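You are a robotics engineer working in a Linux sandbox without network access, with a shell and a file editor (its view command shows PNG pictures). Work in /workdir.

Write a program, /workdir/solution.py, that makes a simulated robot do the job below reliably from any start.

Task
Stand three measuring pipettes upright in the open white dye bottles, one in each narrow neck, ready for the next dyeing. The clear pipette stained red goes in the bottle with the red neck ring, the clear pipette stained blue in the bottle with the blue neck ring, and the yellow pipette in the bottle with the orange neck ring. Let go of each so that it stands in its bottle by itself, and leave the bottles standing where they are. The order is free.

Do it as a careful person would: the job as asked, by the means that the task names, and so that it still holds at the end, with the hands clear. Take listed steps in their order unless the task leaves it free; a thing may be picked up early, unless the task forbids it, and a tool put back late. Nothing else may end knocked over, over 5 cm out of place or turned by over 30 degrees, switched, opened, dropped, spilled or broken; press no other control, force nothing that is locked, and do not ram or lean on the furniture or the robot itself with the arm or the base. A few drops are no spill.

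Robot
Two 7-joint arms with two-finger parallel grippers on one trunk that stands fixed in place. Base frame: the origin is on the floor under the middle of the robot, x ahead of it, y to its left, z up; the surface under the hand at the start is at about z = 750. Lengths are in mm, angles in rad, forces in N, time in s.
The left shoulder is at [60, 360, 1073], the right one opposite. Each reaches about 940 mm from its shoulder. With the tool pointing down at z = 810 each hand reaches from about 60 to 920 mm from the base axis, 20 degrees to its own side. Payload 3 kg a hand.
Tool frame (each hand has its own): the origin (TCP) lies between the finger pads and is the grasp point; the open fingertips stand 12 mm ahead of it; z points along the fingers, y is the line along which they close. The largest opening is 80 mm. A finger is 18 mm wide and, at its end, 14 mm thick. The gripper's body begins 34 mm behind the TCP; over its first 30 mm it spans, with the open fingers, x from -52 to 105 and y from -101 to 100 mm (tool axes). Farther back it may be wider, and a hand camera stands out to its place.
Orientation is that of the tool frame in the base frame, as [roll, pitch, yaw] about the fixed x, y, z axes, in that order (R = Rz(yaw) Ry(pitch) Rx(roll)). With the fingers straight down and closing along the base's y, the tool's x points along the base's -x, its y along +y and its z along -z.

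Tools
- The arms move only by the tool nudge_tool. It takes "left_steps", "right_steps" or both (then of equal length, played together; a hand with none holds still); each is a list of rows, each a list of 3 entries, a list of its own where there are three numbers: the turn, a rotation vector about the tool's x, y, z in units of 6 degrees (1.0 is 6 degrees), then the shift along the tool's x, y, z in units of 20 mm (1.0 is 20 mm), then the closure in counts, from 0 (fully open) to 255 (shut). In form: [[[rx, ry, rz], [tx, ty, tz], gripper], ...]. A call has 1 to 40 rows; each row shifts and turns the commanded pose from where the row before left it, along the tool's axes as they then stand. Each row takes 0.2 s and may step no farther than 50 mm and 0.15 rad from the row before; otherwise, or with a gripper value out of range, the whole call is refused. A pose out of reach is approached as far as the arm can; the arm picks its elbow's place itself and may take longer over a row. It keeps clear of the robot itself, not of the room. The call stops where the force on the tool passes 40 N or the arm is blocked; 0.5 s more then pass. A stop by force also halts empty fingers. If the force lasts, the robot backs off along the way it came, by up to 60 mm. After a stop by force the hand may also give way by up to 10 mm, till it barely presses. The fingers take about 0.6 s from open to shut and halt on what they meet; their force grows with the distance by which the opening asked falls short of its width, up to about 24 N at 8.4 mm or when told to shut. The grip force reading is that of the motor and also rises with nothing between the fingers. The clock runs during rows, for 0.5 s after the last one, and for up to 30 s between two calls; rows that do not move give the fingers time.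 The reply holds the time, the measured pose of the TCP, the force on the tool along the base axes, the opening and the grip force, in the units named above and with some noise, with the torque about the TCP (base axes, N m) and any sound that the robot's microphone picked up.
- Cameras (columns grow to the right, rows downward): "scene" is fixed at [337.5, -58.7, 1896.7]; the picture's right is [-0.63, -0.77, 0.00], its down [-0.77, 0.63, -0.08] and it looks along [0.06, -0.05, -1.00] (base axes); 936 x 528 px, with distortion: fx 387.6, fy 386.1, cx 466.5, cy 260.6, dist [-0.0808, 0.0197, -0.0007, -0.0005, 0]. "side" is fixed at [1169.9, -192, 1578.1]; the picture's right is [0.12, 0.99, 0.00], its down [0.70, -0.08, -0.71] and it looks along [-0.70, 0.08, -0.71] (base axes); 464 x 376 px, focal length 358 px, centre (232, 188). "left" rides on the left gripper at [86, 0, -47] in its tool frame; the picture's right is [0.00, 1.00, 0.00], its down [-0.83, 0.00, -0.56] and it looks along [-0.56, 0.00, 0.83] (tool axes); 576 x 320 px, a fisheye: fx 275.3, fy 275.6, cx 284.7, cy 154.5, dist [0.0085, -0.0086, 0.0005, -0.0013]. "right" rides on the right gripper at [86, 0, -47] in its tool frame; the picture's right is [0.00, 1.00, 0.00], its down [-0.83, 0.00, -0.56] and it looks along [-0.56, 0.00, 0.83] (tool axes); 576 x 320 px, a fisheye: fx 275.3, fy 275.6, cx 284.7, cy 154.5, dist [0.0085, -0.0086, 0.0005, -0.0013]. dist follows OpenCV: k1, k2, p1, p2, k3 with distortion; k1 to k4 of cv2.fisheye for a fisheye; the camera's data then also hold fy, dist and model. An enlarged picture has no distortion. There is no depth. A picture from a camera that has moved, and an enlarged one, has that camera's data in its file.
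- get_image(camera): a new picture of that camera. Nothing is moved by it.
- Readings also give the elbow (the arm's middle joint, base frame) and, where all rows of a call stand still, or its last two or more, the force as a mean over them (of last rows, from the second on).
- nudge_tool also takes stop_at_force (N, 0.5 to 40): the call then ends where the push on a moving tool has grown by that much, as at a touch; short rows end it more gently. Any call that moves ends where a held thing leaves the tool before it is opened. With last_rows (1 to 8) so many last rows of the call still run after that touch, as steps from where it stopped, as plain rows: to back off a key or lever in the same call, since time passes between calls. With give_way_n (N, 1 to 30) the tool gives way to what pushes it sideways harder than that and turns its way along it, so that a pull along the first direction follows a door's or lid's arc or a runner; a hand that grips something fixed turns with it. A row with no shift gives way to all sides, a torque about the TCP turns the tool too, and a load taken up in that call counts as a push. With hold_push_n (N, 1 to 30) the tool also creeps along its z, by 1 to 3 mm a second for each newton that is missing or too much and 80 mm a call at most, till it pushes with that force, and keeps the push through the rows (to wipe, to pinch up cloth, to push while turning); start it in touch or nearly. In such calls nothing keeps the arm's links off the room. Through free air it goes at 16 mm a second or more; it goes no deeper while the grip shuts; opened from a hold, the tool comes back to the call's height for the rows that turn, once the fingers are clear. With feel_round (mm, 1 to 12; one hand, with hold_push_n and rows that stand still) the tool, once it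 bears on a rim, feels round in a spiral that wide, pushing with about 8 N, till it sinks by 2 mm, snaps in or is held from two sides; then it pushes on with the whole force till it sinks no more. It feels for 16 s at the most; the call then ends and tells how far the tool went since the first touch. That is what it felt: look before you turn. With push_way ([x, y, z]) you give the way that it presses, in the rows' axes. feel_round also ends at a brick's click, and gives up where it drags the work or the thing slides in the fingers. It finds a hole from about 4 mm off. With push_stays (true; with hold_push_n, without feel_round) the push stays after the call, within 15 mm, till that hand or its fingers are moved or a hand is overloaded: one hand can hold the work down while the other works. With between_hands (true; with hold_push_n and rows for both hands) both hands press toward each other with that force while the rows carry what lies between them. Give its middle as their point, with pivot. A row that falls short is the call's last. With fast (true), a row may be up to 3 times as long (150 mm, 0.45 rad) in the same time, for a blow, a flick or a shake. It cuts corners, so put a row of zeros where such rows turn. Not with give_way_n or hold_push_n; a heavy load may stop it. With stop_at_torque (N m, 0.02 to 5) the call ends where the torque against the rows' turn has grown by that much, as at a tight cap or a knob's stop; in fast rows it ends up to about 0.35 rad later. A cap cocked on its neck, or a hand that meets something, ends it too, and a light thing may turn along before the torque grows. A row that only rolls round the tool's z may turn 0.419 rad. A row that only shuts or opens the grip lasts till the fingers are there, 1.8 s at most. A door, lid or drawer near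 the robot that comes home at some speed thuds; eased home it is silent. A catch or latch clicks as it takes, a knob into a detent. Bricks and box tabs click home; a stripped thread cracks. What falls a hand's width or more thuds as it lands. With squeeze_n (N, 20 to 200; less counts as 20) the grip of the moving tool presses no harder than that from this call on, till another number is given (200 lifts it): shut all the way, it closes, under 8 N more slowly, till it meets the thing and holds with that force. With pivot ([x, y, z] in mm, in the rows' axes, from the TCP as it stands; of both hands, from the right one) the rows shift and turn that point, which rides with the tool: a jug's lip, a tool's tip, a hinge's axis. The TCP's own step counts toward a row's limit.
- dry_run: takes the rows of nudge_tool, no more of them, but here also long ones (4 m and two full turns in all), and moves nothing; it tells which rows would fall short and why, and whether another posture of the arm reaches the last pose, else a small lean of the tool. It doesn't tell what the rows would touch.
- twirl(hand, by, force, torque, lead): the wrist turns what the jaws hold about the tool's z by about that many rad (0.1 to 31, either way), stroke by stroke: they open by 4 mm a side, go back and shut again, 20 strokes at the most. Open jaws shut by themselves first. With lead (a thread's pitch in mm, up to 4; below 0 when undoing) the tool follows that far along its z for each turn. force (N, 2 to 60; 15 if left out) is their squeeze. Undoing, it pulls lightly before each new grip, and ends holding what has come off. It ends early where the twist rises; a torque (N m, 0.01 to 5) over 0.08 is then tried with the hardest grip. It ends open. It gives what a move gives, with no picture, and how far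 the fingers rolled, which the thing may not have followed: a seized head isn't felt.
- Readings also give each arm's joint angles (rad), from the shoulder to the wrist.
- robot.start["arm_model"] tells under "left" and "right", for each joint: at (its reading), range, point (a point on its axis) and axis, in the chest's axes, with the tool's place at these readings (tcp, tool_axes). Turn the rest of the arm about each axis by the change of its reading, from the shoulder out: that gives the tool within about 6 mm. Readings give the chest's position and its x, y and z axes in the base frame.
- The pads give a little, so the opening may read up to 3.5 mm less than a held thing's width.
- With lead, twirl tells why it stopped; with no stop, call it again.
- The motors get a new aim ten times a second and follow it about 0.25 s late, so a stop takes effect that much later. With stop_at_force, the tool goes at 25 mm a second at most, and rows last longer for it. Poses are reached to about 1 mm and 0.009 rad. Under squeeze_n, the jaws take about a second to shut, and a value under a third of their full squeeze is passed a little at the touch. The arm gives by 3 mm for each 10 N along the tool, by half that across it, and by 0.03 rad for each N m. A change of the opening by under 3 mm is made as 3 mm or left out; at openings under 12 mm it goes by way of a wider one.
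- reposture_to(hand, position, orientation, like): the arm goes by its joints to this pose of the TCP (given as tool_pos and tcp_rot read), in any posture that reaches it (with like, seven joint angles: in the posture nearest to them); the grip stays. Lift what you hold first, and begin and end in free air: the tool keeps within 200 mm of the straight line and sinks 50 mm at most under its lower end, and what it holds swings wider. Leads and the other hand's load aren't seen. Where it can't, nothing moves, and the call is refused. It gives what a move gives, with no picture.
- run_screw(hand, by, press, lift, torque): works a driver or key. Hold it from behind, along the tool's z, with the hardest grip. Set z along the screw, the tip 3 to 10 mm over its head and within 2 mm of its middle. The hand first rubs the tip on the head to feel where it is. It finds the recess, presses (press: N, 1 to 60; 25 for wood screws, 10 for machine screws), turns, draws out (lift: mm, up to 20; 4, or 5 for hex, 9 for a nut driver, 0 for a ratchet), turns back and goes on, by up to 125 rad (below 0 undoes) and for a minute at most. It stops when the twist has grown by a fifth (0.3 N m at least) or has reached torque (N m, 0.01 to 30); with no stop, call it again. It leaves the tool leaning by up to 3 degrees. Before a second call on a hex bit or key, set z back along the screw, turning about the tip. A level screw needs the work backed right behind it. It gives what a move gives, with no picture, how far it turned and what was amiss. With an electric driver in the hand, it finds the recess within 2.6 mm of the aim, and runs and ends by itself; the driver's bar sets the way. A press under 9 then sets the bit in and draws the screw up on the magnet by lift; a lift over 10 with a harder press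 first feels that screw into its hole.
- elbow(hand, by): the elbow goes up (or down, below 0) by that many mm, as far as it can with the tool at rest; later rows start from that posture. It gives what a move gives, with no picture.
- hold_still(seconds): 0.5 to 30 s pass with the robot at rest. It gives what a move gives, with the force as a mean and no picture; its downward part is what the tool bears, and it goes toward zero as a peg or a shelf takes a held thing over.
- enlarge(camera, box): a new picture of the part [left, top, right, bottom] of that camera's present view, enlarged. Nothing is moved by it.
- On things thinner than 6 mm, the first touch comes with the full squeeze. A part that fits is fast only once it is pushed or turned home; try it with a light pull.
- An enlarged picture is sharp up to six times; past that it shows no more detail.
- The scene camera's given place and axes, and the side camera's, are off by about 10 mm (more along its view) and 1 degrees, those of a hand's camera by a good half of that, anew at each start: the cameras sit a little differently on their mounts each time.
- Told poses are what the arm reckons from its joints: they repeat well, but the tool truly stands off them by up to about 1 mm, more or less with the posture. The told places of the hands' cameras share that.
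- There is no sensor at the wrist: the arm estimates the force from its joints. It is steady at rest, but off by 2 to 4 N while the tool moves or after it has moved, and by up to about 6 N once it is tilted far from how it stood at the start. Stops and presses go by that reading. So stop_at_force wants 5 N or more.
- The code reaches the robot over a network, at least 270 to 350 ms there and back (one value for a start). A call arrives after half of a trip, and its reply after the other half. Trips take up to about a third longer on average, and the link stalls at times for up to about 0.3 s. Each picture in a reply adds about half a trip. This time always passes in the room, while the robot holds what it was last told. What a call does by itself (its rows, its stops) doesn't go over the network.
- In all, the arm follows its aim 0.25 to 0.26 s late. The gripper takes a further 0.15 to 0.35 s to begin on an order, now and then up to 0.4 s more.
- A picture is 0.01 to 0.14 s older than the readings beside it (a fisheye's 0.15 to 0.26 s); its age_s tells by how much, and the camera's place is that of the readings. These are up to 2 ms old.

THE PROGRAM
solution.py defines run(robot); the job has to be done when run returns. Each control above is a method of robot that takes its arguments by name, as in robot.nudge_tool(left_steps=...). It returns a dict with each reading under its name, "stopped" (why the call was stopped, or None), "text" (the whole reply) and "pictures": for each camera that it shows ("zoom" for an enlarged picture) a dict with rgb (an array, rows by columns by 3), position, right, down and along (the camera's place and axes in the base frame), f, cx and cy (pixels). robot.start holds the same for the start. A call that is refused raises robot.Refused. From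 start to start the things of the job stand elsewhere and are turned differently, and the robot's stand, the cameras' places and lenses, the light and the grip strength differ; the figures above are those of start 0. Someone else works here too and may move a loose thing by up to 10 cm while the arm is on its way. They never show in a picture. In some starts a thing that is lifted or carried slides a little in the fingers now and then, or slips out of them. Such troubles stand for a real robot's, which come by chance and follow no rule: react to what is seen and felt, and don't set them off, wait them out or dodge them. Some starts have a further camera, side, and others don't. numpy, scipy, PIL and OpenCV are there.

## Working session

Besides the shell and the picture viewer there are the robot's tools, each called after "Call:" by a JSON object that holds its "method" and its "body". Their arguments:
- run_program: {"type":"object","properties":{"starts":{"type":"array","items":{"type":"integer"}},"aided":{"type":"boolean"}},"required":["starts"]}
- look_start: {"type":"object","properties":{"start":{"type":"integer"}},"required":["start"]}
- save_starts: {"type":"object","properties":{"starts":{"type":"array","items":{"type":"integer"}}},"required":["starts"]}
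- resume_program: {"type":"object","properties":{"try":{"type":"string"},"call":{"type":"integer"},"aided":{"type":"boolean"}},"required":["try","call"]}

Start 0 reads:
t: 0.0
left_tool_pos: [631.0, 114.4, 1122.1]
left_tcp_rot: [-3.141, 0.0, -3.142]
left_ft_force: [0.0, 0.0, 0.0]
left_torque: [0.0, 0.0, 0.0]
left_grip_width: 80.1
left_finger_force: 0.0
left_joint angles: [0.318, 0.199, 0.096, 1.681, -0.019, 1.264, 0.419]
left_elbow: [193.1, 308.1, 1367.0]
right_tool_pos: [582.3, -366.3, 1102.6]
right_tcp_rot: [-3.141, 0.0, -3.14]
right_ft_force: [0.0, 0.0, 0.0]
right_torque: [0.0, 0.0, 0.0]
right_grip_width: 80.1
right_finger_force: 0.1
right_joint angles: [-0.019, -0.099, 0.005, 2.101, 0.0, 1.14, -0.014]
right_elbow: [111.0, -359.8, 1395.8]
chest position: [0.2, 0.0, 1073.2]
chest axes: [[1.0, 0.0004, 0.0], [-0.0004, 1.0, 0.0], [0.0, 0.0, 1.0]]
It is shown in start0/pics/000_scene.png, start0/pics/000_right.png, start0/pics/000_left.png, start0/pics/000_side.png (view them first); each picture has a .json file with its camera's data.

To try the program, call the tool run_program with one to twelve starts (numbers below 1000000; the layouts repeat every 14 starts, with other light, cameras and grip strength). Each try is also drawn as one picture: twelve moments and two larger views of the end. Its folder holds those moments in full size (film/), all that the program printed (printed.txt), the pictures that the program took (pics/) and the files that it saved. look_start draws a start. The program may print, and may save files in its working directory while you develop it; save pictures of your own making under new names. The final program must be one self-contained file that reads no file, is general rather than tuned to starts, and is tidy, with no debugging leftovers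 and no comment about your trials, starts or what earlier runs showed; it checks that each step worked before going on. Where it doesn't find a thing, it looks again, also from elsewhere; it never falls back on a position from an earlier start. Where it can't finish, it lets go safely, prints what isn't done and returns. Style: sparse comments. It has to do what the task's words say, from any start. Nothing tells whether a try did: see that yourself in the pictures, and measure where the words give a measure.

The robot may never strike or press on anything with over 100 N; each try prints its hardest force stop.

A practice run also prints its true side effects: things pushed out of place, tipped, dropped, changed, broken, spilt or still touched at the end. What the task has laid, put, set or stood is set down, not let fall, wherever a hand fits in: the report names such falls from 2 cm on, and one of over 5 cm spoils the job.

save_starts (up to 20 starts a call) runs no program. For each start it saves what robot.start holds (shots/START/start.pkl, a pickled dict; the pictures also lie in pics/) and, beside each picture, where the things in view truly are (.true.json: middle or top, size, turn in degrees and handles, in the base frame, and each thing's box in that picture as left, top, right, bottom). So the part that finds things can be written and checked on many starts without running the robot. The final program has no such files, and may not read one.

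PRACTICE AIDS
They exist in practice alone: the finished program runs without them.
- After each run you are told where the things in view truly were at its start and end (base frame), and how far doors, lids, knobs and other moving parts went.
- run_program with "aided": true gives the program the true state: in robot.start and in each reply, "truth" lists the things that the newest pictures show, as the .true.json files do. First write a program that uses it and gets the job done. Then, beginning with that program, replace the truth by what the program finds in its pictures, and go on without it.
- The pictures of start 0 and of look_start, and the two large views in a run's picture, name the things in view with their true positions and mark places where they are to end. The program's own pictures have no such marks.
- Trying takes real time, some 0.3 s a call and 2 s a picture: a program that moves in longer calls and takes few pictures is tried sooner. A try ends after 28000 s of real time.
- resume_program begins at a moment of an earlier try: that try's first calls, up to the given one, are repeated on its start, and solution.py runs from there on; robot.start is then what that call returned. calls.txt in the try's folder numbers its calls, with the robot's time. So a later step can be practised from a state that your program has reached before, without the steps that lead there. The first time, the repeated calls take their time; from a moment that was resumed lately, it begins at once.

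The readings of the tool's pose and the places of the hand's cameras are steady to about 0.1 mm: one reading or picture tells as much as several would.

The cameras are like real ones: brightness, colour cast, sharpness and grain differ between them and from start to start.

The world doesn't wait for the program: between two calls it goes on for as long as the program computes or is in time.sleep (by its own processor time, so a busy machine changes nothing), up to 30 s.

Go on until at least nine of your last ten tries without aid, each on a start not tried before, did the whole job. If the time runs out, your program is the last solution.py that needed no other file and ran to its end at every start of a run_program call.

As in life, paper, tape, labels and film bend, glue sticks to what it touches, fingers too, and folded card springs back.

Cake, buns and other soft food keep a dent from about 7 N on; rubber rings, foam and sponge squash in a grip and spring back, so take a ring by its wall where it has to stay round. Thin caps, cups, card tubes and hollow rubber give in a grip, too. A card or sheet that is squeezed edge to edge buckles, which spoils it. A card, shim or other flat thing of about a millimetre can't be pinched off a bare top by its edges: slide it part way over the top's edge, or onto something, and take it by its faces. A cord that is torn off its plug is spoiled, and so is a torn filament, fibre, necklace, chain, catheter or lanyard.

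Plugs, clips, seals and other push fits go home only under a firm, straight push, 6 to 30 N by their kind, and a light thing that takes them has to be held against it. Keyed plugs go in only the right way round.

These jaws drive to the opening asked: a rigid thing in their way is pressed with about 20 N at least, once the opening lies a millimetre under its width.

```bash
cd /workdir; ls -laR . | head -50; for f in start0/pics/*.json; do echo $f; cat $f; echo; done; nproc; python3 -c "import cv2, scipy, numpy; print(cv2.__version__, scipy.__version__, numpy.__version__)"
```

```text
.:
total 16
drwxr-xr-x  4 agent agent 4096 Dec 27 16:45 .
drwxr-xr-x 22 root  root  4096 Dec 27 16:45 ..
drwxr-xr-x  2 agent agent 4096 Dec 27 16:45 pics
drwxr-xr-x  3 agent agent 4096 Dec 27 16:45 start0

./pics:
total 8
drwxr-xr-x 2 agent agent 4096 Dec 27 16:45 .
drwxr-xr-x 4 agent agent 4096 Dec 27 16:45 ..

./start0:
total 12
drwxr-xr-x 3 agent agent 4096 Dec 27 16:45 .
drwxr-xr-x 4 agent agent 4096 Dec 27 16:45 ..
drwxr-xr-x 2 agent agent 4096 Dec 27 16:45 pics

./start0/pics:
total 1624
drwxr-xr-x 2 agent agent   4096 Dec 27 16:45 .
drwxr-xr-x 3 agent agent   4096 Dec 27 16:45 ..
-rw-r--r-- 1 agent agent    268 Jan  1  1970 000_left.json
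-rw-r--r-- 1 agent agent 261199 Jan  1  1970 000_left.png
-rw-r--r-- 1 agent agent    272 Jan  1  1970 000_right.json
-rw-r--r-- 1 agent agent 308268 Jan  1  1970 000_right.png
-rw-r--r-- 1 agent agent    276 Jan  1  1970 000_scene.json
-rw-r--r-- 1 agent agent 762812 Jan  1  1970 000_scene.png
-rw-r--r-- 1 agent agent    195 Jan  1  1970 000_side.json
-rw-r--r-- 1 agent agent 297829 Jan  1  1970 000_side.png
start0/pics/000_left.json
{"position": [545.5, 114.6, 1169.3], "right": [0.0001, 1.0, 0.0009], "down": [0.8272, -0.0006, 0.562], "along": [0.562, 0.0007, -0.8272], "f": 275.3, "cx": 284.7, "cy": 154.5, "fy": 275.6, "dist": [0.0085, -0.0086, 0.0005, -0.0013], "model": "fisheye", "age_s": 0.238}
start0/pics/000_right.json
{"position": [496.4, -366.1, 1149.9], "right": [-0.0004, 1.0, 0.0012], "down": [0.8275, -0.0004, 0.5616], "along": [0.5616, 0.0012, -0.8275], "f": 275.3, "cx": 284.7, "cy": 154.5, "fy": 275.6, "dist": [0.0085, -0.0086, 0.0005, -0.0013], "model": "fisheye", "age_s": 0.219}
start0/pics/000_scene.json
{"position": [337.5, -58.7, 1896.7], "right": [-0.6334, -0.7738, 0.0], "down": [-0.7713, 0.6314, -0.0801], "along": [0.062, -0.0507, -0.9968], "f": 387.6, "cx": 466.5, "cy": 260.6, "fy": 386.1, "dist": [-0.0808, 0.0197, -0.0007, -0.0005, 0], "model": "radial", "age_s": 0.064}
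start0/pics/000_side.json
{"position": [1169.9, -192.0, 1578.1], "right": [0.115, 0.9934, 0.0], "down": [0.7016, -0.0812, -0.708], "along": [-0.7033, 0.0814, -0.7063], "f": 358.2, "cx": 232.0, "cy": 188.0, "age_s": 0.087}
2
4.12.0 1.16.1 2.3.5
```

View /workdir/start0/pics/000_scene.png

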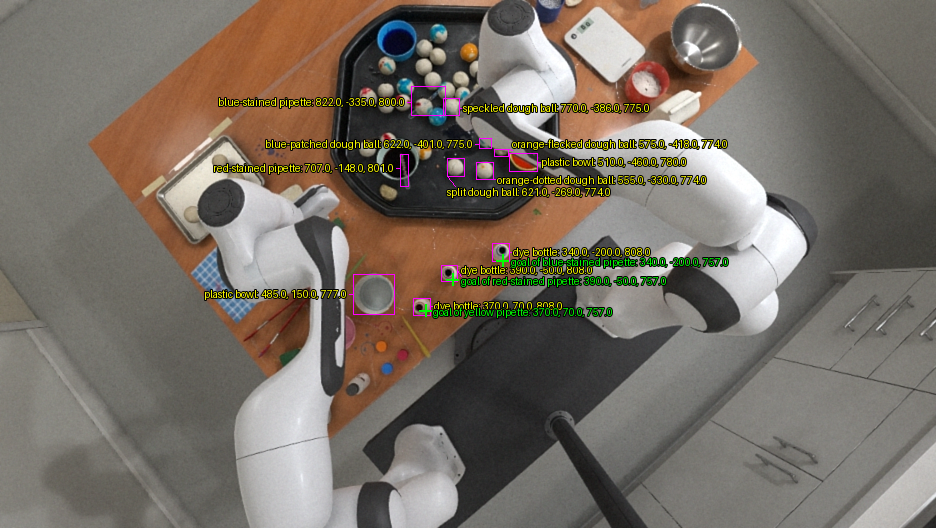

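View /workdir/start0/pics/000_right.png

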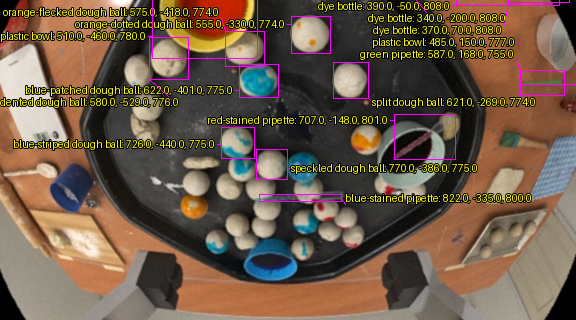

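View /workdir/start0/pics/000_left.png

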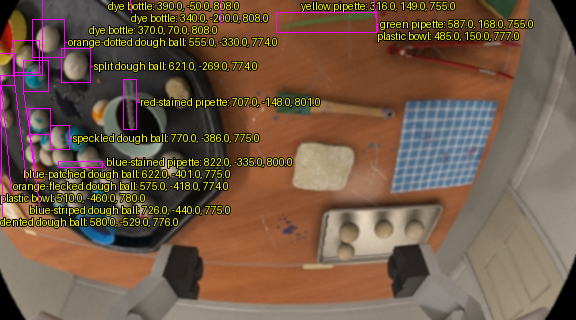

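View /workdir/start0/pics/000_side.png

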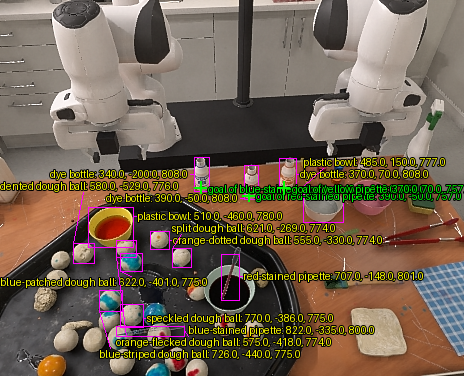

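Call:
{"method": "save_starts", "body": {"starts": [0,1,2,3,4,5,6,7,8,9,10,11,12,13,14,15,16,17,18,19]}}

```text
shots/0: start.pkl, pics/000_scene.true.json, pics/000_right.true.json, pics/000_left.true.json, pics/000_side.true.json
shots/1: start.pkl, pics/000_scene.true.json, pics/000_right.true.json, pics/000_left.true.json, pics/000_side.true.json
shots/2: start.pkl, pics/000_scene.true.json, pics/000_right.true.json, pics/000_left.true.json, pics/000_side.true.json
shots/3: start.pkl, pics/000_scene.true.json, pics/000_right.true.json, pics/000_left.true.json, pics/000_side.true.json
shots/4: start.pkl, pics/000_scene.true.json, pics/000_right.true.json, pics/000_left.true.json, pics/000_side.true.json
shots/5: start.pkl, pics/000_scene.true.json, pics/000_right.true.json, pics/000_left.true.json, pics/000_side.true.json
shots/6: start.pkl, pics/000_scene.true.json, pics/000_right.true.json, pics/000_left.true.json, pics/000_side.true.json
shots/7: start.pkl, pics/000_scene.true.json, pics/000_right.true.json, pics/000_left.true.json, pics/000_side.true.json
shots/8: start.pkl, pics/000_scene.true.json, pics/000_right.true.json, pics/000_left.true.json, pics/000_side.true.json
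shots/9: start.pkl, pics/000_scene.true.json, pics/000_right.true.json, pics/000_left.true.json, pics/000_side.true.json
shots/10: start.pkl, pics/000_scene.true.json, pics/000_right.true.json, pics/000_left.true.json, pics/000_side.true.json
shots/11: start.pkl, pics/000_scene.true.json, pics/000_right.true.json, pics/000_left.true.json, pics/000_side.true.json
shots/12: start.pkl, pics/000_scene.true.json, pics/000_right.true.json, pics/000_left.true.json, pics/000_side.true.json
shots/13: start.pkl, pics/000_scene.true.json, pics/000_right.true.json, pics/000_left.true.json, pics/000_side.true.json
shots/14: start.pkl, pics/000_scene.true.json, pics/000_right.true.json, pics/000_left.true.json, pics/000_side.true.json
shots/15: start.pkl, pics/000_scene.true.json, pics/000_right.true.json, pics/000_left.true.json, pics/000_side.true.json
shots/16: start.pkl, pics/000_scene.true.json, pics/000_right.true.json, pics/000_left.true.json, pics/000_side.true.json
shots/17: start.pkl, pics/000_scene.true.json, pics/000_right.true.json, pics/000_left.true.json, pics/000_side.true.json
shots/18: start.pkl, pics/000_scene.true.json, pics/000_right.true.json, pics/000_left.true.json, pics/000_side.true.json
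shots/19: start.pkl, pics/000_scene.true.json, pics/000_right.true.json, pics/000_left.true.json, pics/000_side.true.json
```

```bash
cd /workdir; ls -R shots/0; cat shots/0/pics/000_scene.true.json; echo; python3 -c "
import pickle
s=pickle.load(open('shots/0/start.pkl','rb'))
for k,v in s.items():
    if k=='pictures':
        for c,p in v.items(): print(c,{a:(b if a!='rgb' else b.shape) for a,b in p.items()})
    else: print(k,repr(v))
"
```

```text
shots/0:
pics
start.pkl

shots/0/pics:
000_left.json
000_left.png
000_left.true.json
000_right.json
000_right.png
000_right.true.json
000_scene.json
000_scene.png
000_scene.true.json
000_side.json
000_side.png
000_side.true.json
{"time_s": 0.0, "things": [{"name": "red-stained pipette", "centre": [707.0, -148.0, 801.0], "size": [148.0, 10.0, 13.0], "yaw": 154.0, "tilt": 24, "foot_top_z": [765.0, 837.0], "box": [400, 154, 408, 186]}, {"name": "dye bottle", "centre": [390.0, -50.0, 808.0], "size": [43.0, 43.0, 116.0], "yaw": 90.0, "tilt": 0, "foot_top_z": [750.0, 866.0], "box": [441, 265, 457, 281]}, {"name": "blue-stained pipette", "centre": [822.0, -335.0, 800.0], "size": [148.0, 10.0, 13.0], "yaw": 93.0, "tilt": 0, "foot_top_z": [794.0, 807.0], "box": [411, 86, 445, 115]}, {"name": "dye bottle", "centre": [340.0, -200.0, 808.0], "size": [43.0, 43.0, 116.0], "yaw": 90.0, "tilt": 0, "foot_top_z": [750.0, 866.0], "box": [492, 243, 509, 261]}, {"name": "yellow pipette", "centre": [316.0, 149.0, 755.0], "size": [148.0, 10.0, 13.0], "yaw": 173.0, "tilt": 2, "foot_top_z": [746.0, 764.0]}, {"name": "dye bottle", "centre": [370.0, 70.0, 808.0], "size": [43.0, 43.0, 116.0], "yaw": 90.0, "tilt": 0, "foot_top_z": [750.0, 866.0], "box": [413, 298, 430, 315]}, {"name": "orange-dotted dough ball", "centre": [555.0, -330.0, 774.0], "size":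 [50.0, 50.0, 42.0], "yaw": 90.0, "tilt": 0, "foot_top_z": [753.0, 795.0], "box": [476, 162, 493, 179]}, {"name": "blue-patched dough ball", "centre": [622.0, -401.0, 775.0], "size": [54.0, 49.0, 43.0], "yaw": 90.0, "tilt": 0, "foot_top_z": [753.0, 796.0], "box": [479, 138, 491, 148]}, {"name": "orange-flecked dough ball", "centre": [575.0, -418.0, 774.0], "size": [52.0, 46.0, 41.0], "yaw": 90.0, "tilt": 0, "foot_top_z": [753.0, 794.0], "box": [494, 149, 508, 156]}, {"name": "split dough ball", "centre": [621.0, -269.0, 774.0], "size": [48.0, 50.0, 42.0], "yaw": 90.0, "tilt": 0, "foot_top_z": [753.0, 795.0], "box": [447, 158, 464, 176]}, {"name": "plastic bowl", "centre": [510.0, -460.0, 780.0], "size": [119.0, 117.0, 55.0], "yaw": 90.0, "tilt": 0, "foot_top_z": [753.0, 808.0], "box": [509, 153, 537, 171]}, {"name": "blue-striped dough ball", "centre": [726.0, -440.0, 775.0], "size": [51.0, 51.0, 44.0], "yaw": 90.0, "tilt": 0, "foot_top_z": [753.0, 797.0]}, {"name": "dented dough ball", "centre": [580.0, -529.0, 776.0], "size": [51.0, 54.0, 45.0], "yaw": 90.0, "tilt": 0, "foot_top_z": [753.0, 798.0]}, {"name": "green pipette", "centre": [587.0, 168.0, 755.0], "size": [148.0, 10.0, 13.0], "yaw": 101.0, "tilt": 2, "foot_top_z": [746.0, 764.0]}, {"name": "speckled dough ball", "centre": [770.0, -386.0, 775.0], "size": [52.0, 52.0, 45.0], "yaw": 90.0, "tilt": 0, "foot_top_z": [753.0, 798.0], "box": [443, 98, 459, 115]}, {"name": "plastic bowl", "centre": [485.0, 150.0, 777.0], "size": [116.0, 114.0, 55.0], "yaw": 90.0, "tilt": 0, "foot_top_z": [750.0, 805.0], "box": [353, 274, 394, 314]}]}
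stopped None
text 't: 0.0\nleft_tool_pos: [631.0, 114.4, 1122.1]\nleft_tcp_rot: [-3.141, 0.0, -3.142]\nleft_ft_force: [0.0, 0.0, 0.0]\nleft_torque: [0.0, 0.0, 0.0]\nleft_grip_width: 80.1\nleft_finger_force: 0.0\nleft_joint angles: [0.318, 0.199, 0.096, 1.681, -0.019, 1.264, 0.419]\nleft_elbow: [193.1, 308.1, 1367.0]\nright_tool_pos: [582.3, -366.3, 1102.6]\nright_tcp_rot: [-3.141, 0.0, -3.14]\nright_ft_force: [0.0, 0.0, 0.0]\nright_torque: [0.0, 0.0, 0.0]\nright_grip_width: 80.1\nright_finger_force: 0.1\nright_joint angles: [-0.019, -0.099, 0.005, 2.101, 0.0, 1.14, -0.014]\nright_elbow: [111.0, -359.8, 1395.8]\nchest position: [0.2, 0.0, 1073.2]\nchest axes: [[1.0, 0.0004, 0.0], [-0.0004, 1.0, 0.0], [0.0, 0.0, 1.0]]'
t 0.0
left_tool_pos [631.0, 114.4, 1122.1]
left_tcp_rot [-3.141, 0.0, -3.142]
left_ft_force [0.0, 0.0, 0.0]
left_torque [0.0, 0.0, 0.0]
left_grip_width 80.1
left_finger_force 0.0
left_joint angles [0.318, 0.199, 0.096, 1.681, -0.019, 1.264, 0.419]
left_elbow [193.1, 308.1, 1367.0]
right_tool_pos [582.3, -366.3, 1102.6]
right_tcp_rot [-3.141, 0.0, -3.14]
right_ft_force [0.0, 0.0, 0.0]
right_torque [0.0, 0.0, 0.0]
right_grip_width 80.1
right_finger_force 0.1
right_joint angles [-0.019, -0.099, 0.005, 2.101, 0.0, 1.14, -0.014]
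right_elbow [111.0, -359.8, 1395.8]
chest position [0.2, 0.0, 1073.2]
chest axes [[1.0, 0.0004, 0.0], [-0.0004, 1.0, 0.0], [0.0, 0.0, 1.0]]
scene {'position': array([ 337.5,  -58.7, 1896.7]), 'right': array([-0.6334, -0.7738,  0.    ]), 'down': array([-0.7713,  0.6314, -0.0801]), 'along': array([ 0.062 , -0.0507, -0.9968]), 'f': 387.6, 'cx': 466.5, 'cy': 260.6, 'fy': 386.1, 'dist': array([-0.0808,  0.0197, -0.0007, -0.0005,  0.    ]), 'model': 'radial', 'age_s': 0.064, 'rgb': (528, 936, 3)}
right {'position': array([ 496.4, -366.1, 1149.9]), 'right': array([-4.0e-04,  1.0e+00,  1.2e-03]), 'down': array([ 8.275e-01, -4.000e-04,  5.616e-01]), 'along': array([ 0.5616,  0.0012, -0.8275]), 'f': 275.3, 'cx': 284.7, 'cy': 154.5, 'fy': 275.6, 'dist': array([ 0.0085, -0.0086,  0.0005, -0.0013]), 'model': 'fisheye', 'age_s': 0.219, 'rgb': (320, 576, 3)}
left {'position': array([ 545.5,  114.6, 1169.3]), 'right': array([1.e-04, 1.e+00, 9.e-04]), 'down': array([ 8.272e-01, -6.000e-04,  5.620e-01]), 'along': array([ 5.620e-01,  7.000e-04, -8.272e-01]), 'f': 275.3, 'cx': 284.7, 'cy': 154.5, 'fy': 275.6, 'dist': array([ 0.0085, -0.0086,  0.0005, -0.0013]), 'model': 'fisheye', 'age_s': 0.238, 'rgb': (320, 576, 3)}
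side {'position': array([1169.9, -192. , 1578.1]), 'right': array([0.115 , 0.9934, 0.    ]), 'down': array([ 0.7016, -0.0812, -0.708 ]), 'along': array([-0.7033,  0.0814, -0.7063]), 'f': 358.2, 'cx': 232.0, 'cy': 188.0, 'age_s': 0.087, 'rgb': (376, 464, 3)}
arm_model {'left': {'at': [0.31835, 0.19827, 0.09687, 1.68058, -0.0199, 1.26344, 0.41958], 'range': [[-2.86234, 2.86234], [-1.72788, 1.72788], [-2.86234, 2.86234], [0.10472, 3.03687], [-2.86234, 2.86234], [-0.57596, 3.12414], [-3.64774, 2.07694]], 'point': [[60.0, 360.0, 0.0], [60.0, 360.0, 0.0], [119.1, 340.5, 309.8], [193.1, 307.7, 293.6], [550.9, 150.0, 256.1], [550.9, 150.0, 256.1], [631.3, 114.2, 149.2]], 'axis': [[0.0, 0.0, -1.0], [0.3131, 0.9497, 0.0], [-0.1871, 0.0617, -0.9804], [0.4016, 0.9156, -0.019], [-0.8706, 0.3881, 0.3024], [0.4072, 0.9134, -0.0001], [-0.0002, 0.0001, 1.0]], 'slides': [False, False, False, False, False, False, False], 'tcp': [631.3, 114.2, 49.2], 'tool_axes': [[-1.0, -0.0002, -0.0002], [-0.0002, 1.0, -0.0001], [0.0002, -0.0001, -1.0]]}, 'right': {'at': [-0.0185, -0.09861, 0.00593, 2.10138, 0.00087, 1.139, -0.01344], 'range': [[-2.86234, 2.86234], [-1.72788, 1.72788], [-2.86234, 2.86234], [0.10472, 3.03687], [-2.86234, 2.86234], [-0.57596, 3.12414], [-3.64774, 2.07694]], 'point': [[60.0, -360.0, 0.0], [60.0, -360.0, 0.0], [28.9, -359.4, 314.5], [111.0, -360.5, 322.6], [494.2, -365.3, 236.7], [494.2, -365.3, 236.7], [582.2, -366.5, 129.7]], 'axis': [[0.0, 0.0, 1.0], [0.0186, 0.9998, 0.0], [-0.0984, 0.0018, 0.9951], [0.0126, 0.9999, -0.0006], [0.908, -0.0117, -0.4187], [0.013, 0.9999, 0.0002], [-0.0003, 0.0002, -1.0]], 'slides': [False, False, False, False, False, False, False], 'tcp': [582.2, -366.4, 29.7], 'tool_axes': [[-1.0, -0.0005, 0.0003], [-0.0005, 1.0, 0.0002], [-0.0003, 0.0002, -1.0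]]}}
```

```bash
cd /workdir; cat > summ.py <<'E'
import json,glob,pickle,sys
for s in range(20):
    st=pickle.load(open(f'shots/{s}/start.pkl','rb'))
    T={}
    for f in glob.glob(f'shots/{s}/pics/*.true.json'):
        for t in json.load(open(f))['things']:
            T[(t['name'],tuple(t['centre']))]=t
    print('== start',s,list(st['pictures']),st['left_tool_pos'],st['right_tool_pos'],st['chest position'],st['chest axes'][0], 'scene',st['pictures']['scene']['position'])
    for k,t in sorted(T.items()):
        if 'pipette' in k[0] or 'bottle' in k[0]:
            print('   ',t['name'],t['centre'],t['size'],t['yaw'],t['tilt'],t['foot_top_z'])
E
python3 summ.py
```

```text
== start 0 ['scene', 'right', 'left', 'side'] [631.0, 114.4, 1122.1] [582.3, -366.3, 1102.6] [0.2, 0.0, 1073.2] [1.0, 0.0004, 0.0] scene [ 337.5  -58.7 1896.7]
    blue-stained pipette [822.0, -335.0, 800.0] [148.0, 10.0, 13.0] 93.0 0 [794.0, 807.0]
    dye bottle [340.0, -200.0, 808.0] [43.0, 43.0, 116.0] 90.0 0 [750.0, 866.0]
    dye bottle [370.0, 70.0, 808.0] [43.0, 43.0, 116.0] 90.0 0 [750.0, 866.0]
    dye bottle [390.0, -50.0, 808.0] [43.0, 43.0, 116.0] 90.0 0 [750.0, 866.0]
    green pipette [587.0, 168.0, 755.0] [148.0, 10.0, 13.0] 101.0 2 [746.0, 764.0]
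    red-stained pipette [707.0, -148.0, 801.0] [148.0, 10.0, 13.0] 154.0 24 [765.0, 837.0]
    yellow pipette [316.0, 149.0, 755.0] [148.0, 10.0, 13.0] 173.0 2 [746.0, 764.0]
== start 1 ['scene', 'right', 'left', 'side'] [489.4, 268.6, 1164.2] [528.9, -160.5, 1172.0] [-0.2, 0.1, 1072.9] [1.0, 0.0, 0.0] scene [ 446.3   67.7 1887. ]
    blue-stained pipette [922.0, -186.0, 800.0] [148.0, 10.0, 13.0] 93.0 0 [794.0, 807.0]
    dye bottle [420.0, 500.0, 808.0] [43.0, 43.0, 116.0] 84.0 0 [750.0, 866.0]
    dye bottle [440.0, -50.0, 808.0] [43.0, 43.0, 116.0] 90.0 0 [750.0, 866.0]
    dye bottle [470.0, 220.0, 808.0] [43.0, 43.0, 116.0] 90.0 0 [750.0, 866.0]
    dye bottle [490.0, 100.0, 808.0] [43.0, 43.0, 116.0] 90.0 0 [750.0, 866.0]
    red-stained pipette [807.0, 1.0, 801.0] [148.0, 10.0, 13.0] 154.0 24 [765.0, 837.0]Traceback (most recent call last):
  File "/workdir/summ.py", line 11, in <module>
    print('   ',t['name'],t['centre'],t['size'],t['yaw'],t['tilt'],t['foot_top_z'])
                                      ~^^^^^^^^
KeyError: 'size'
```

```bash
cd /workdir; sed -i "s/print('   ',t\['name'\].*/print('   ',{k:v for k,v in t.items() if k!='box'})/" summ.py; python3 summ.py | sed "s/'name': //; s/'centre': //; s/'size': //; s/\.0//g"
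```

```text
== start 0 ['scene', 'right', 'left', 'side'] [631, 114.4, 1122.1] [582.3, -366.3, 1102.6] [0.2, 0, 1073.2] [1, 0004, 0] scene [ 337.5  -58.7 1896.7]
    {'blue-stained pipette', [822, -335, 800], [148, 10, 13], 'yaw': 93, 'tilt': 0, 'foot_top_z': [794, 807]}
    {'dye bottle', [340, -200, 808], [43, 43, 116], 'yaw': 90, 'tilt': 0, 'foot_top_z': [750, 866]}
    {'dye bottle', [370, 70, 808], [43, 43, 116], 'yaw': 90, 'tilt': 0, 'foot_top_z': [750, 866]}
    {'dye bottle', [390, -50, 808], [43, 43, 116], 'yaw': 90, 'tilt': 0, 'foot_top_z': [750, 866]}
    {'green pipette', [587, 168, 755], [148, 10, 13], 'yaw': 101, 'tilt': 2, 'foot_top_z': [746, 764]}
    {'red-stained pipette', [707, -148, 801], [148, 10, 13], 'yaw': 154, 'tilt': 24, 'foot_top_z': [765, 837]}
    {'yellow pipette', [316, 149, 755], [148, 10, 13], 'yaw': 173, 'tilt': 2, 'foot_top_z': [746, 764]}
== start 1 ['scene', 'right', 'left', 'side'] [489.4, 268.6, 1164.2] [528.9, -160.5, 1172] [-0.2, 0.1, 1072.9] [1, 0, 0] scene [ 446.3   67.7 1887. ]
    {'blue-stained pipette', [922, -186, 800], [148, 10, 13], 'yaw': 93, 'tilt': 0, 'foot_top_z': [794, 807]}
    {'dye bottle', [420, 500, 808], [43, 43, 116], 'yaw': 84, 'tilt': 0, 'foot_top_z': [750, 866]}
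    {'dye bottle', [440, -50, 808], [43, 43, 116], 'yaw': 90, 'tilt': 0, 'foot_top_z': [750, 866]}
    {'dye bottle', [470, 220, 808], [43, 43, 116], 'yaw': 90, 'tilt': 0, 'foot_top_z': [750, 866]}
    {'dye bottle', [490, 100, 808], [43, 43, 116], 'yaw': 90, 'tilt': 0, 'foot_top_z': [750, 866]}
    {'red-stained pipette', [807, 1, 801], [148, 10, 13], 'yaw': 154, 'tilt': 24, 'foot_top_z': [765, 837]}
    {'spray bottle trigger', [472, 632, 975], 'handles': [[478, 628, 970]], 'moves': 'turns', 'axis': [0.5, 0.87, 0], 'pivot': [468, 634, 998], 'now': -0, 'shut_open': [0, 20]}
== start 2 ['scene', 'right', 'left', 'side'] [589.6, 275.3, 1158.4] [588.4, -137.4, 1159.5] [0, -0.1, 1073.2] [1, 0004, 0] scene [ 707.7  -17.9 1876.5]
    {'blue-stained pipette', [872, -185, 800], [148, 10, 13], 'yaw': 93, 'tilt': 0, 'foot_top_z': [794, 807]}
    {'dye bottle', [390, -50, 808], [43, 43, 116], 'yaw': 90, 'tilt': 0, 'foot_top_z': [750, 866]}
    {'dye bottle', [420, 220, 808], [43, 43, 116], 'yaw': 90, 'tilt': 0, 'foot_top_z': [750, 866]}
    {'dye bottle', [440, 100, 808], [43, 43, 116], 'yaw': 90, 'tilt': 0, 'foot_top_z': [750, 866]}
    {'green pipette', [637, 318, 755], [148, 10, 13], 'yaw': 101, 'tilt': 2, 'foot_top_z': [746, 764]}
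    {'red-stained pipette', [757, 2, 801], [148, 10, 13], 'yaw': 154, 'tilt': 24, 'foot_top_z': [765, 837]}
    {'yellow pipette', [579, 213, 755], [148, 10, 13], 'yaw': -177, 'tilt': 2, 'foot_top_z': [746, 764]}
== start 3 ['scene', 'right', 'left', 'side'] [567.6, 322.3, 1168.2] [604.7, -219.3, 1185.2] [-0, -0.1, 1073.3] [1, 0, 0] scene [ 622.1   33.  1904.8]
    {'blue-stained pipette', [872, -186, 800], [148, 10, 13], 'yaw': 93, 'tilt': 0, 'foot_top_z': [794, 807]}
    {'dye bottle', [390, -50, 808], [43, 43, 116], 'yaw': 90, 'tilt': 0, 'foot_top_z': [750, 866]}
    {'dye bottle', [420, 220, 808], [43, 43, 116], 'yaw': 90, 'tilt': 0, 'foot_top_z': [750, 866]}
    {'dye bottle', [440, 100, 808], [43, 43, 116], 'yaw': 90, 'tilt': 0, 'foot_top_z': [750, 866]}
    {'green pipette', [637, 318, 755], [148, 10, 13], 'yaw': 101, 'tilt': 2, 'foot_top_z': [746, 764]}
    {'red-stained pipette', [757, 1, 801], [148, 10, 13], 'yaw': 154, 'tilt': 24, 'foot_top_z': [765, 837]}
    {'spray bottle trigger', [422, 632, 975], 'handles': [[428, 628, 970]], 'moves': 'turns', 'axis': [0.5, 0.87, 0], 'pivot': [418, 634, 998], 'now': -0, 'shut_open': [0, 20]}
    {'yellow pipette', [343, 158, 755], [148, 10, 13], 'yaw': -62, 'tilt': 2, 'foot_top_z': [746, 764]}
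== start 4 ['scene', 'right', 'left', 'side'] [587.5, 280.5, 1086.2] [535.1, -153.3, 1129.3] [-0.1, 0, 1072.9] [1, 0, 0] scene [ 533.2  -53.9 1897. ]
    {'blue-stained pipette', [872, -186, 800], [148, 10, 13], 'yaw': 93, 'tilt': 0, 'foot_top_z': [794, 807]}
    {'dye bottle', [390, -50, 808], [43, 43, 116], 'yaw': 90, 'tilt': 0, 'foot_top_z': [750, 866]}
    {'dye bottle', [420, 220, 808], [43, 43, 116], 'yaw': 90, 'tilt': 0, 'foot_top_z': [750, 866]}
    {'dye bottle', [440, 100, 808], [43, 43, 116], 'yaw': 90, 'tilt': 0, 'foot_top_z': [750, 866]}
    {'green pipette', [637, 318, 755], [148, 10, 13], 'yaw': 101, 'tilt': 2, 'foot_top_z': [746, 764]}
    {'red-stained pipette', [757, 1, 801], [148, 10, 13], 'yaw': 154, 'tilt': 24, 'foot_top_z': [765, 837]}
    {'yellow pipette', [581, 191, 755], [148, 10, 13], 'yaw': -169, 'tilt': 2, 'foot_top_z': [746, 764]}
== start 5 ['scene', 'right', 'left', 'side'] [551.8, 216.9, 1170.1] [563.7, -313.3, 1135.6] [0.1, 0.1, 1073.1] [1, 0, 0] scene [ 285.   126.2 1861.2]
    {'blue-stained pipette', [822, -236, 800], [148, 10, 13], 'yaw': 93, 'tilt': 0, 'foot_top_z': [794, 807]}
    {'dye bottle', [340, -100, 808], [43, 43, 116], 'yaw': 90, 'tilt': 0, 'foot_top_z': [750, 866]}
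    {'dye bottle', [370, 170, 808], [43, 43, 116], 'yaw': 90, 'tilt': 0, 'foot_top_z': [750, 866]}
    {'dye bottle', [390, 50, 808], [43, 43, 116], 'yaw': 90, 'tilt': 0, 'foot_top_z': [750, 866]}
    {'red-stained pipette', [707, -49, 801], [148, 10, 13], 'yaw': 154, 'tilt': 24, 'foot_top_z': [765, 837]}
    {'yellow pipette', [315, 48, 755], [148, 10, 13], 'yaw': -92, 'tilt': 2, 'foot_top_z': [746, 764]}
== start 6 ['scene', 'right', 'left', 'side'] [489, 244.5, 1101.7] [562.1, -164.5, 1110.9] [-0, -0.1, 1073.1] [1, 0, 0] scene [ 170.6  -43.7 1817.6]
    {'blue-stained pipette', [872, -136, 800], [148, 10, 13], 'yaw': 93, 'tilt': 0, 'foot_top_z': [794, 807]}
    {'dye bottle', [390, 0, 808], [43, 43, 116], 'yaw': 90, 'tilt': 0, 'foot_top_z': [750, 866]}
    {'dye bottle', [420, 270, 808], [43, 43, 116], 'yaw': 90, 'tilt': 0, 'foot_top_z': [750, 866]}
    {'dye bottle', [440, 150, 808], [43, 43, 116], 'yaw': 90, 'tilt': 0, 'foot_top_z': [750, 866]}
    {'red-stained pipette', [757, 51, 801], [148, 10, 13], 'yaw': 154, 'tilt': 24, 'foot_top_z': [765, 837]}
    {'yellow pipette', [365, 161, 755], [148, 10, 13], 'yaw': 111, 'tilt': 2, 'foot_top_z': [746, 764]}
    {'yellow pipette bulb', [342, 210, 757], 'handles': [[339, 209, 757]], 'moves': 'slides', 'axis': [0.93, 0.36, 0], 'now': -0, 'shut_open': [0, 6]}
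== start 7 ['scene', 'right', 'left', 'side'] [450.8, 248.8, 1133.2] [585.5, -230.7, 1086.6] [0, -0, 1073] [1, 0004, 0] scene [ 318.3 -143.  2234.5]
    {'blue-stained pipette', [872, -185, 800], [148, 10, 13], 'yaw': 93, 'tilt': 0, 'foot_top_z': [794, 807]}
    {'dye bottle', [390, -50, 808], [43, 43, 116], 'yaw': 90, 'tilt': 0, 'foot_top_z': [750, 866]}
    {'dye bottle', [420, 220, 808], [43, 43, 116], 'yaw': 90, 'tilt': 0, 'foot_top_z': [750, 866]}
    {'dye bottle', [440, 100, 808], [43, 43, 116], 'yaw': 90, 'tilt': 0, 'foot_top_z': [750, 866]}
    {'red-stained pipette', [757, 2, 801], [148, 10, 13], 'yaw': 154, 'tilt': 24, 'foot_top_z': [765, 837]}
    {'yellow pipette', [711, 247, 755], [148, 10, 13], 'yaw': 95, 'tilt': 2, 'foot_top_z': [746, 764]}
== start 8 ['scene', 'right', 'left', 'side'] [573, 275.4, 1164.3] [628.1, -245.7, 1167.4] [0, -0, 1073] [1, 0004, 0] scene [ 111.1  -36.6 1827.8]
    {'blue-stained pipette', [822, -185, 800], [148, 10, 13], 'yaw': 93, 'tilt': 0, 'foot_top_z': [794, 807]}
    {'dye bottle', [340, -50, 808], [43, 43, 116], 'yaw': 90, 'tilt': 0, 'foot_top_z': [750, 866]}
    {'dye bottle', [370, 220, 808], [43, 43, 116], 'yaw': 90, 'tilt': 0, 'foot_top_z': [750, 866]}
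    {'dye bottle', [390, 100, 808], [43, 43, 116], 'yaw': 90, 'tilt': 0, 'foot_top_z': [750, 866]}
    {'green pipette', [587, 318, 755], [148, 10, 13], 'yaw': 101, 'tilt': 2, 'foot_top_z': [746, 764]}
    {'red-stained pipette', [707, 2, 801], [148, 10, 13], 'yaw': 154, 'tilt': 24, 'foot_top_z': [765, 837]}
    {'yellow pipette', [562, 187, 755], [148, 10, 13], 'yaw': 173, 'tilt': 2, 'foot_top_z': [746, 764]}
== start 9 ['scene', 'right', 'left', 'side'] [593.4, 307.9, 1152.9] [611.8, -205.1, 1111.6] [-0.1, 0, 1072.9] [1, 0004, 0] scene [ 100.3   79.9 1832.8]
    {'blue-stained pipette', [822, -185, 800], [148, 10, 13], 'yaw': 93, 'tilt': 0, 'foot_top_z': [794, 807]}
    {'dye bottle', [340, -50, 808], [43, 43, 116], 'yaw': 90, 'tilt': 0, 'foot_top_z': [750, 866]}
    {'dye bottle', [370, 220, 808], [43, 43, 116], 'yaw': 90, 'tilt': 0, 'foot_top_z': [750, 866]}
    {'dye bottle', [390, 100, 808], [43, 43, 116], 'yaw': 90, 'tilt': 0, 'foot_top_z': [750, 866]}
    {'red-stained pipette', [707, 2, 801], [148, 10, 13], 'yaw': 154, 'tilt': 24, 'foot_top_z': [765, 837]}
    {'yellow pipette', [312, 117, 755], [148, 10, 13], 'yaw': -79, 'tilt': 2, 'foot_top_z': [746, 764]}
== start 10 ['scene', 'right', 'left', 'side'] [582.6, 275.4, 1142.7] [603.9, -243.9, 1152.5] [0, -0, 1072.9] [1, 0004, 0] scene [ 572.1 -193.4 1876. ]
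    {'blue-stained pipette', [922, -185, 800], [148, 10, 13], 'yaw': 93, 'tilt': 0, 'foot_top_z': [794, 807]}
    {'dye bottle', [440, -50, 808], [43, 43, 116], 'yaw': 90, 'tilt': 0, 'foot_top_z': [750, 866]}
    {'dye bottle', [470, 220, 808], [43, 43, 116], 'yaw': 90, 'tilt': 0, 'foot_top_z': [750, 866]}
    {'dye bottle', [490, 100, 808], [43, 43, 116], 'yaw': 90, 'tilt': 0, 'foot_top_z': [750, 866]}
    {'green pipette', [687, 318, 755], [148, 10, 13], 'yaw': 101, 'tilt': 2, 'foot_top_z': [746, 764]}
    {'red-stained pipette', [807, 2, 801], [148, 10, 13], 'yaw': 154, 'tilt': 24, 'foot_top_z': [765, 837]}
    {'spray bottle trigger', [471, 632, 975], 'handles': [[477, 628, 970]], 'moves': 'turns', 'axis': [0.5, 0.87, 0], 'pivot': [468, 634, 998], 'now': -0, 'shut_open': [0, 20]}
    {'yellow pipette', [654, 183, 755], [148, 10, 13], 'yaw': 1, 'tilt': 2, 'foot_top_z': [746, 764]}
== start 11 ['scene', 'right', 'left', 'side'] [571.4, 247.7, 1126.6] [616.3, -140.7, 1089.6] [-0.1, -0, 1073.2] [1, 0, 0] scene [ 486.3 -102.4 1885.2]
    {'blue-stained pipette', [822, -186, 800], [148, 10, 13], 'yaw': 93, 'tilt': 0, 'foot_top_z': [794, 807]}
    {'dye bottle', [340, -50, 808], [43, 43, 116], 'yaw': 90, 'tilt': 0, 'foot_top_z': [750, 866]}
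    {'dye bottle', [370, 220, 808], [43, 43, 116], 'yaw': 90, 'tilt': 0, 'foot_top_z': [750, 866]}
    {'dye bottle', [390, 100, 808], [43, 43, 116], 'yaw': 90, 'tilt': 0, 'foot_top_z': [750, 866]}
    {'red-stained pipette', [707, 1, 801], [148, 10, 13], 'yaw': 154, 'tilt': 24, 'foot_top_z': [765, 837]}
    {'yellow pipette', [503, 195, 755], [148, 10, 13], 'yaw': 14, 'tilt': 2, 'foot_top_z': [746, 764]}
== start 12 ['scene', 'right', 'left', 'side'] [502.8, 233.5, 1128.6] [595.4, -142.6, 1097] [-0.1, -0, 1072.9] [1, 0004, 0] scene [ 448.1 -139.5 1879.7]
    {'blue-stained pipette', [872, -185, 800], [148, 10, 13], 'yaw': 93, 'tilt': 0, 'foot_top_z': [794, 807]}
    {'dye bottle', [390, -50, 808], [43, 43, 116], 'yaw': 90, 'tilt': 0, 'foot_top_z': [750, 866]}
    {'dye bottle', [420, 220, 808], [43, 43, 116], 'yaw': 90, 'tilt': 0, 'foot_top_z': [750, 866]}
    {'dye bottle', [440, 100, 808], [43, 43, 116], 'yaw': 90, 'tilt': 0, 'foot_top_z': [750, 866]}
    {'red-stained pipette', [757, 2, 801], [148, 10, 13], 'yaw': 154, 'tilt': 24, 'foot_top_z': [765, 837]}
    {'yellow pipette', [332, 179, 755], [148, 10, 13], 'yaw': -82, 'tilt': 2, 'foot_top_z': [746, 764]}
== start 13 ['scene', 'right', 'left', 'side'] [603.2, 345.9, 1156.9] [562.7, -212.3, 1077.1] [0, 0, 1073.2] [1, 0004, 0] scene [ 674.   -25.6 1909. ]
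    {'blue-stained pipette', [922, -185, 800], [148, 10, 13], 'yaw': 93, 'tilt': 0, 'foot_top_z': [794, 807]}
    {'dye bottle', [440, -50, 808], [43, 43, 116], 'yaw': 90, 'tilt': 0, 'foot_top_z': [750, 866]}
    {'dye bottle', [470, 220, 808], [43, 43, 116], 'yaw': 90, 'tilt': 0, 'foot_top_z': [750, 866]}
    {'dye bottle', [490, 100, 808], [43, 43, 116], 'yaw': 90, 'tilt': 0, 'foot_top_z': [750, 866]}
    {'red-stained pipette', [807, 2, 801], [148, 10, 13], 'yaw': 154, 'tilt': 24, 'foot_top_z': [765, 837]}
    {'spray bottle trigger', [471, 632, 975], 'handles': [[477, 628, 970]], 'moves': 'turns', 'axis': [0.5, 0.87, 0], 'pivot': [468, 634, 998], 'now': -0, 'shut_open': [0, 20]}
    {'yellow pipette', [736, 221, 755], [148, 10, 13], 'yaw': 0, 'tilt': 2, 'foot_top_z': [746, 764]}
== start 14 ['scene', 'right', 'left', 'side'] [566.1, 126.9, 1159.2] [492, -280.5, 1164.6] [0.2, 0.1, 1073] [1, 0, 0] scene [ 404.1   10.7 1895.8]
    {'blue-stained pipette', [822, -336, 800], [148, 10, 13], 'yaw': 93, 'tilt': 0, 'foot_top_z': [794, 807]}
    {'dye bottle', [340, -200, 808], [43, 43, 116], 'yaw': 90, 'tilt': 0, 'foot_top_z': [750, 866]}
    {'dye bottle', [370, 70, 808], [43, 43, 116], 'yaw': 90, 'tilt': 0, 'foot_top_z': [750, 866]}
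    {'dye bottle', [390, -50, 808], [43, 43, 116], 'yaw': 90, 'tilt': 0, 'foot_top_z': [750, 866]}
    {'green pipette', [587, 168, 755], [148, 10, 13], 'yaw': 101, 'tilt': 2, 'foot_top_z': [746, 764]}
    {'red-stained pipette', [707, -149, 801], [148, 10, 13], 'yaw': 154, 'tilt': 24, 'foot_top_z': [765, 837]}
    {'yellow pipette', [316, 148, 755], [148, 10, 13], 'yaw': 173, 'tilt': 2, 'foot_top_z': [746, 764]}
== start 15 ['scene', 'right', 'left', 'side'] [530.3, 231.8, 1159.7] [523.7, -156.3, 1140.4] [-0, 0.1, 1072.9] [1, 0, 0] scene [ 349.2  -63.5 1862.6]
    {'blue-stained pipette', [922, -186, 800], [148, 10, 13], 'yaw': 93, 'tilt': 0, 'foot_top_z': [794, 807]}
    {'dye bottle', [440, -50, 808], [43, 43, 116], 'yaw': 90, 'tilt': 0, 'foot_top_z': [750, 866]}
    {'dye bottle', [470, 220, 808], [43, 43, 116], 'yaw': 90, 'tilt': 0, 'foot_top_z': [750, 866]}
    {'dye bottle', [490, 100, 808], [43, 43, 116], 'yaw': 90, 'tilt': 0, 'foot_top_z': [750, 866]}
    {'red-stained pipette', [807, 1, 801], [148, 10, 13], 'yaw': 154, 'tilt': 24, 'foot_top_z': [765, 837]}
    {'yellow pipette', [649, 183, 755], [148, 10, 13], 'yaw': 4, 'tilt': 2, 'foot_top_z': [746, 764]}
== start 16 ['scene', 'right', 'left', 'side'] [520.5, 346.5, 1180.3] [608.4, -220.6, 1173.8] [-0.1, 0.1, 1073] [1, 0004, 0] scene [ 402.9  203.3 1898.7]
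    {'blue-stained pipette', [872, -185, 800], [148, 10, 13], 'yaw': 93, 'tilt': 0, 'foot_top_z': [794, 807]}
    {'dye bottle', [390, -50, 808], [43, 43, 116], 'yaw': 90, 'tilt': 0, 'foot_top_z': [750, 866]}
    {'dye bottle', [420, 220, 808], [43, 43, 116], 'yaw': 90, 'tilt': 0, 'foot_top_z': [750, 866]}
    {'dye bottle', [440, 100, 808], [43, 43, 116], 'yaw': 90, 'tilt': 0, 'foot_top_z': [750, 866]}
    {'red-stained pipette', [757, 2, 801], [148, 10, 13], 'yaw': 154, 'tilt': 24, 'foot_top_z': [765, 837]}
    {'spray bottle trigger', [421, 632, 975], 'handles': [[427, 628, 970]], 'moves': 'turns', 'axis': [0.5, 0.87, 0], 'pivot': [418, 634, 998], 'now': -0, 'shut_open': [0, 20]}
    {'yellow pipette', [579, 213, 755], [148, 10, 13], 'yaw': -177, 'tilt': 2, 'foot_top_z': [746, 764]}
== start 17 ['scene', 'right', 'left', 'side'] [525.1, 272.6, 1122.9] [543.4, -217.6, 1092.7] [0.1, 0.2, 1073] [1, 0, 0] scene [ 678.8 -236.9 1848.8]
    {'blue-stained pipette', [872, -186, 800], [148, 10, 13], 'yaw': 93, 'tilt': 0, 'foot_top_z': [794, 807]}
    {'dye bottle', [390, -50, 808], [43, 43, 116], 'yaw': 90, 'tilt': 0, 'foot_top_z': [750, 866]}
    {'dye bottle', [420, 220, 808], [43, 43, 116], 'yaw': 90, 'tilt': 0, 'foot_top_z': [750, 866]}
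    {'dye bottle', [440, 100, 808], [43, 43, 116], 'yaw': 90, 'tilt': 0, 'foot_top_z': [750, 866]}
    {'red-stained pipette', [757, 1, 801], [148, 10, 13], 'yaw': 154, 'tilt': 24, 'foot_top_z': [765, 837]}
    {'yellow pipette', [343, 158, 755], [148, 10, 13], 'yaw': -62, 'tilt': 2, 'foot_top_z': [746, 764]}
== start 18 ['scene', 'right', 'left', 'side'] [454.3, 275, 1185.2] [561.3, -199.9, 1176.7] [0.1, 0, 1072.9] [1, 0004, 0] scene [ 385.4  -60.9 1886.9]
    {'blue-stained pipette', [872, -185, 800], [148, 10, 13], 'yaw': 93, 'tilt': 0, 'foot_top_z': [794, 807]}
    {'dye bottle', [390, -50, 808], [43, 43, 116], 'yaw': 90, 'tilt': 0, 'foot_top_z': [750, 866]}
    {'dye bottle', [420, 220, 808], [43, 43, 116], 'yaw': 90, 'tilt': 0, 'foot_top_z': [750, 866]}
    {'dye bottle', [440, 100, 808], [43, 43, 116], 'yaw': 90, 'tilt': 0, 'foot_top_z': [750, 866]}
    {'red-stained pipette', [757, 2, 801], [148, 10, 13], 'yaw': 154, 'tilt': 24, 'foot_top_z': [765, 837]}
    {'spray bottle trigger', [421, 632, 975], 'handles': [[427, 628, 970]], 'moves': 'turns', 'axis': [0.5, 0.87, 0], 'pivot': [418, 634, 998], 'now': -0, 'shut_open': [0, 20]}
    {'yellow pipette', [581, 192, 755], [148, 10, 13], 'yaw': -169, 'tilt': 2, 'foot_top_z': [746, 764]}
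== start 19 ['scene', 'right', 'left', 'side'] [557.4, 185, 1167.3] [528.8, -187.3, 1159.2] [-0.1, -0, 1073] [1, 0, 0] scene [ 184.6  139.3 1823.7]
    {'blue-stained pipette', [822, -236, 800], [148, 10, 13], 'yaw': 93, 'tilt': 0, 'foot_top_z': [794, 807]}
    {'dye bottle', [340, -100, 808], [43, 43, 116], 'yaw': 90, 'tilt': 0, 'foot_top_z': [750, 866]}
    {'dye bottle', [370, 170, 808], [43, 43, 116], 'yaw': 90, 'tilt': 0, 'foot_top_z': [750, 866]}
    {'dye bottle', [390, 50, 808], [43, 43, 116], 'yaw': 90, 'tilt': 0, 'foot_top_z': [750, 866]}
    {'green pipette', [587, 268, 755], [148, 10, 13], 'yaw': 101, 'tilt': 2, 'foot_top_z': [746, 764]}
    {'red-stained pipette', [707, -49, 801], [148, 10, 13], 'yaw': 154, 'tilt': 24, 'foot_top_z': [765, 837]}
    {'yellow pipette', [315, 48, 755], [148, 10, 13], 'yaw': -92, 'tilt': 2, 'foot_top_z': [746, 764]}
```

```bash
cd /workdir; mkdir -p v; cat > mont.py <<'E'
import cv2,sys,numpy as np
def mont(files,cols,out,scale=1.0,labels=None):
    ims=[cv2.imread(f) if isinstance(f,str) else f for f in files]
    if scale!=1: ims=[cv2.resize(i,None,fx=scale,fy=scale,interpolation=cv2.INTER_AREA if scale<1 else cv2.INTER_CUBIC) for i in ims]
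    h=max(i.shape[0] for i in ims); w=max(i.shape[1] for i in ims)
    rows=(len(ims)+cols-1)//cols
    M=np.zeros((rows*h,cols*w,3),np.uint8)
    for k,i in enumerate(ims):
        r,c=divmod(k,cols); M[r*h:r*h+i.shape[0],c*w:c*w+i.shape[1]]=i
        l=labels[k] if labels else (files[k] if isinstance(files[k],str) else '')
        cv2.putText(M,str(l)[-28:],(c*w+3,r*h+14),0,0.45,(0,255,255),1)
    cv2.imwrite(out,M)
if __name__=='__main__':
    mont(sys.argv[4:],int(sys.argv[1]),sys.argv[2],float(sys.argv[3]))
E
python3 mont.py 2 v/a.png 1 shots/{1,2,3,4,5,6}/pics/000_scene.png; python3 mont.py 2 v/b.png 1 shots/{7,8,9,10,11,12}/pics/000_scene.png; python3 mont.py 4 v/c.png 1 shots/{1,2,3,4,5,6,7,8,9,10,11,12}/pics/000_side.png
```

```text
(no output)
```

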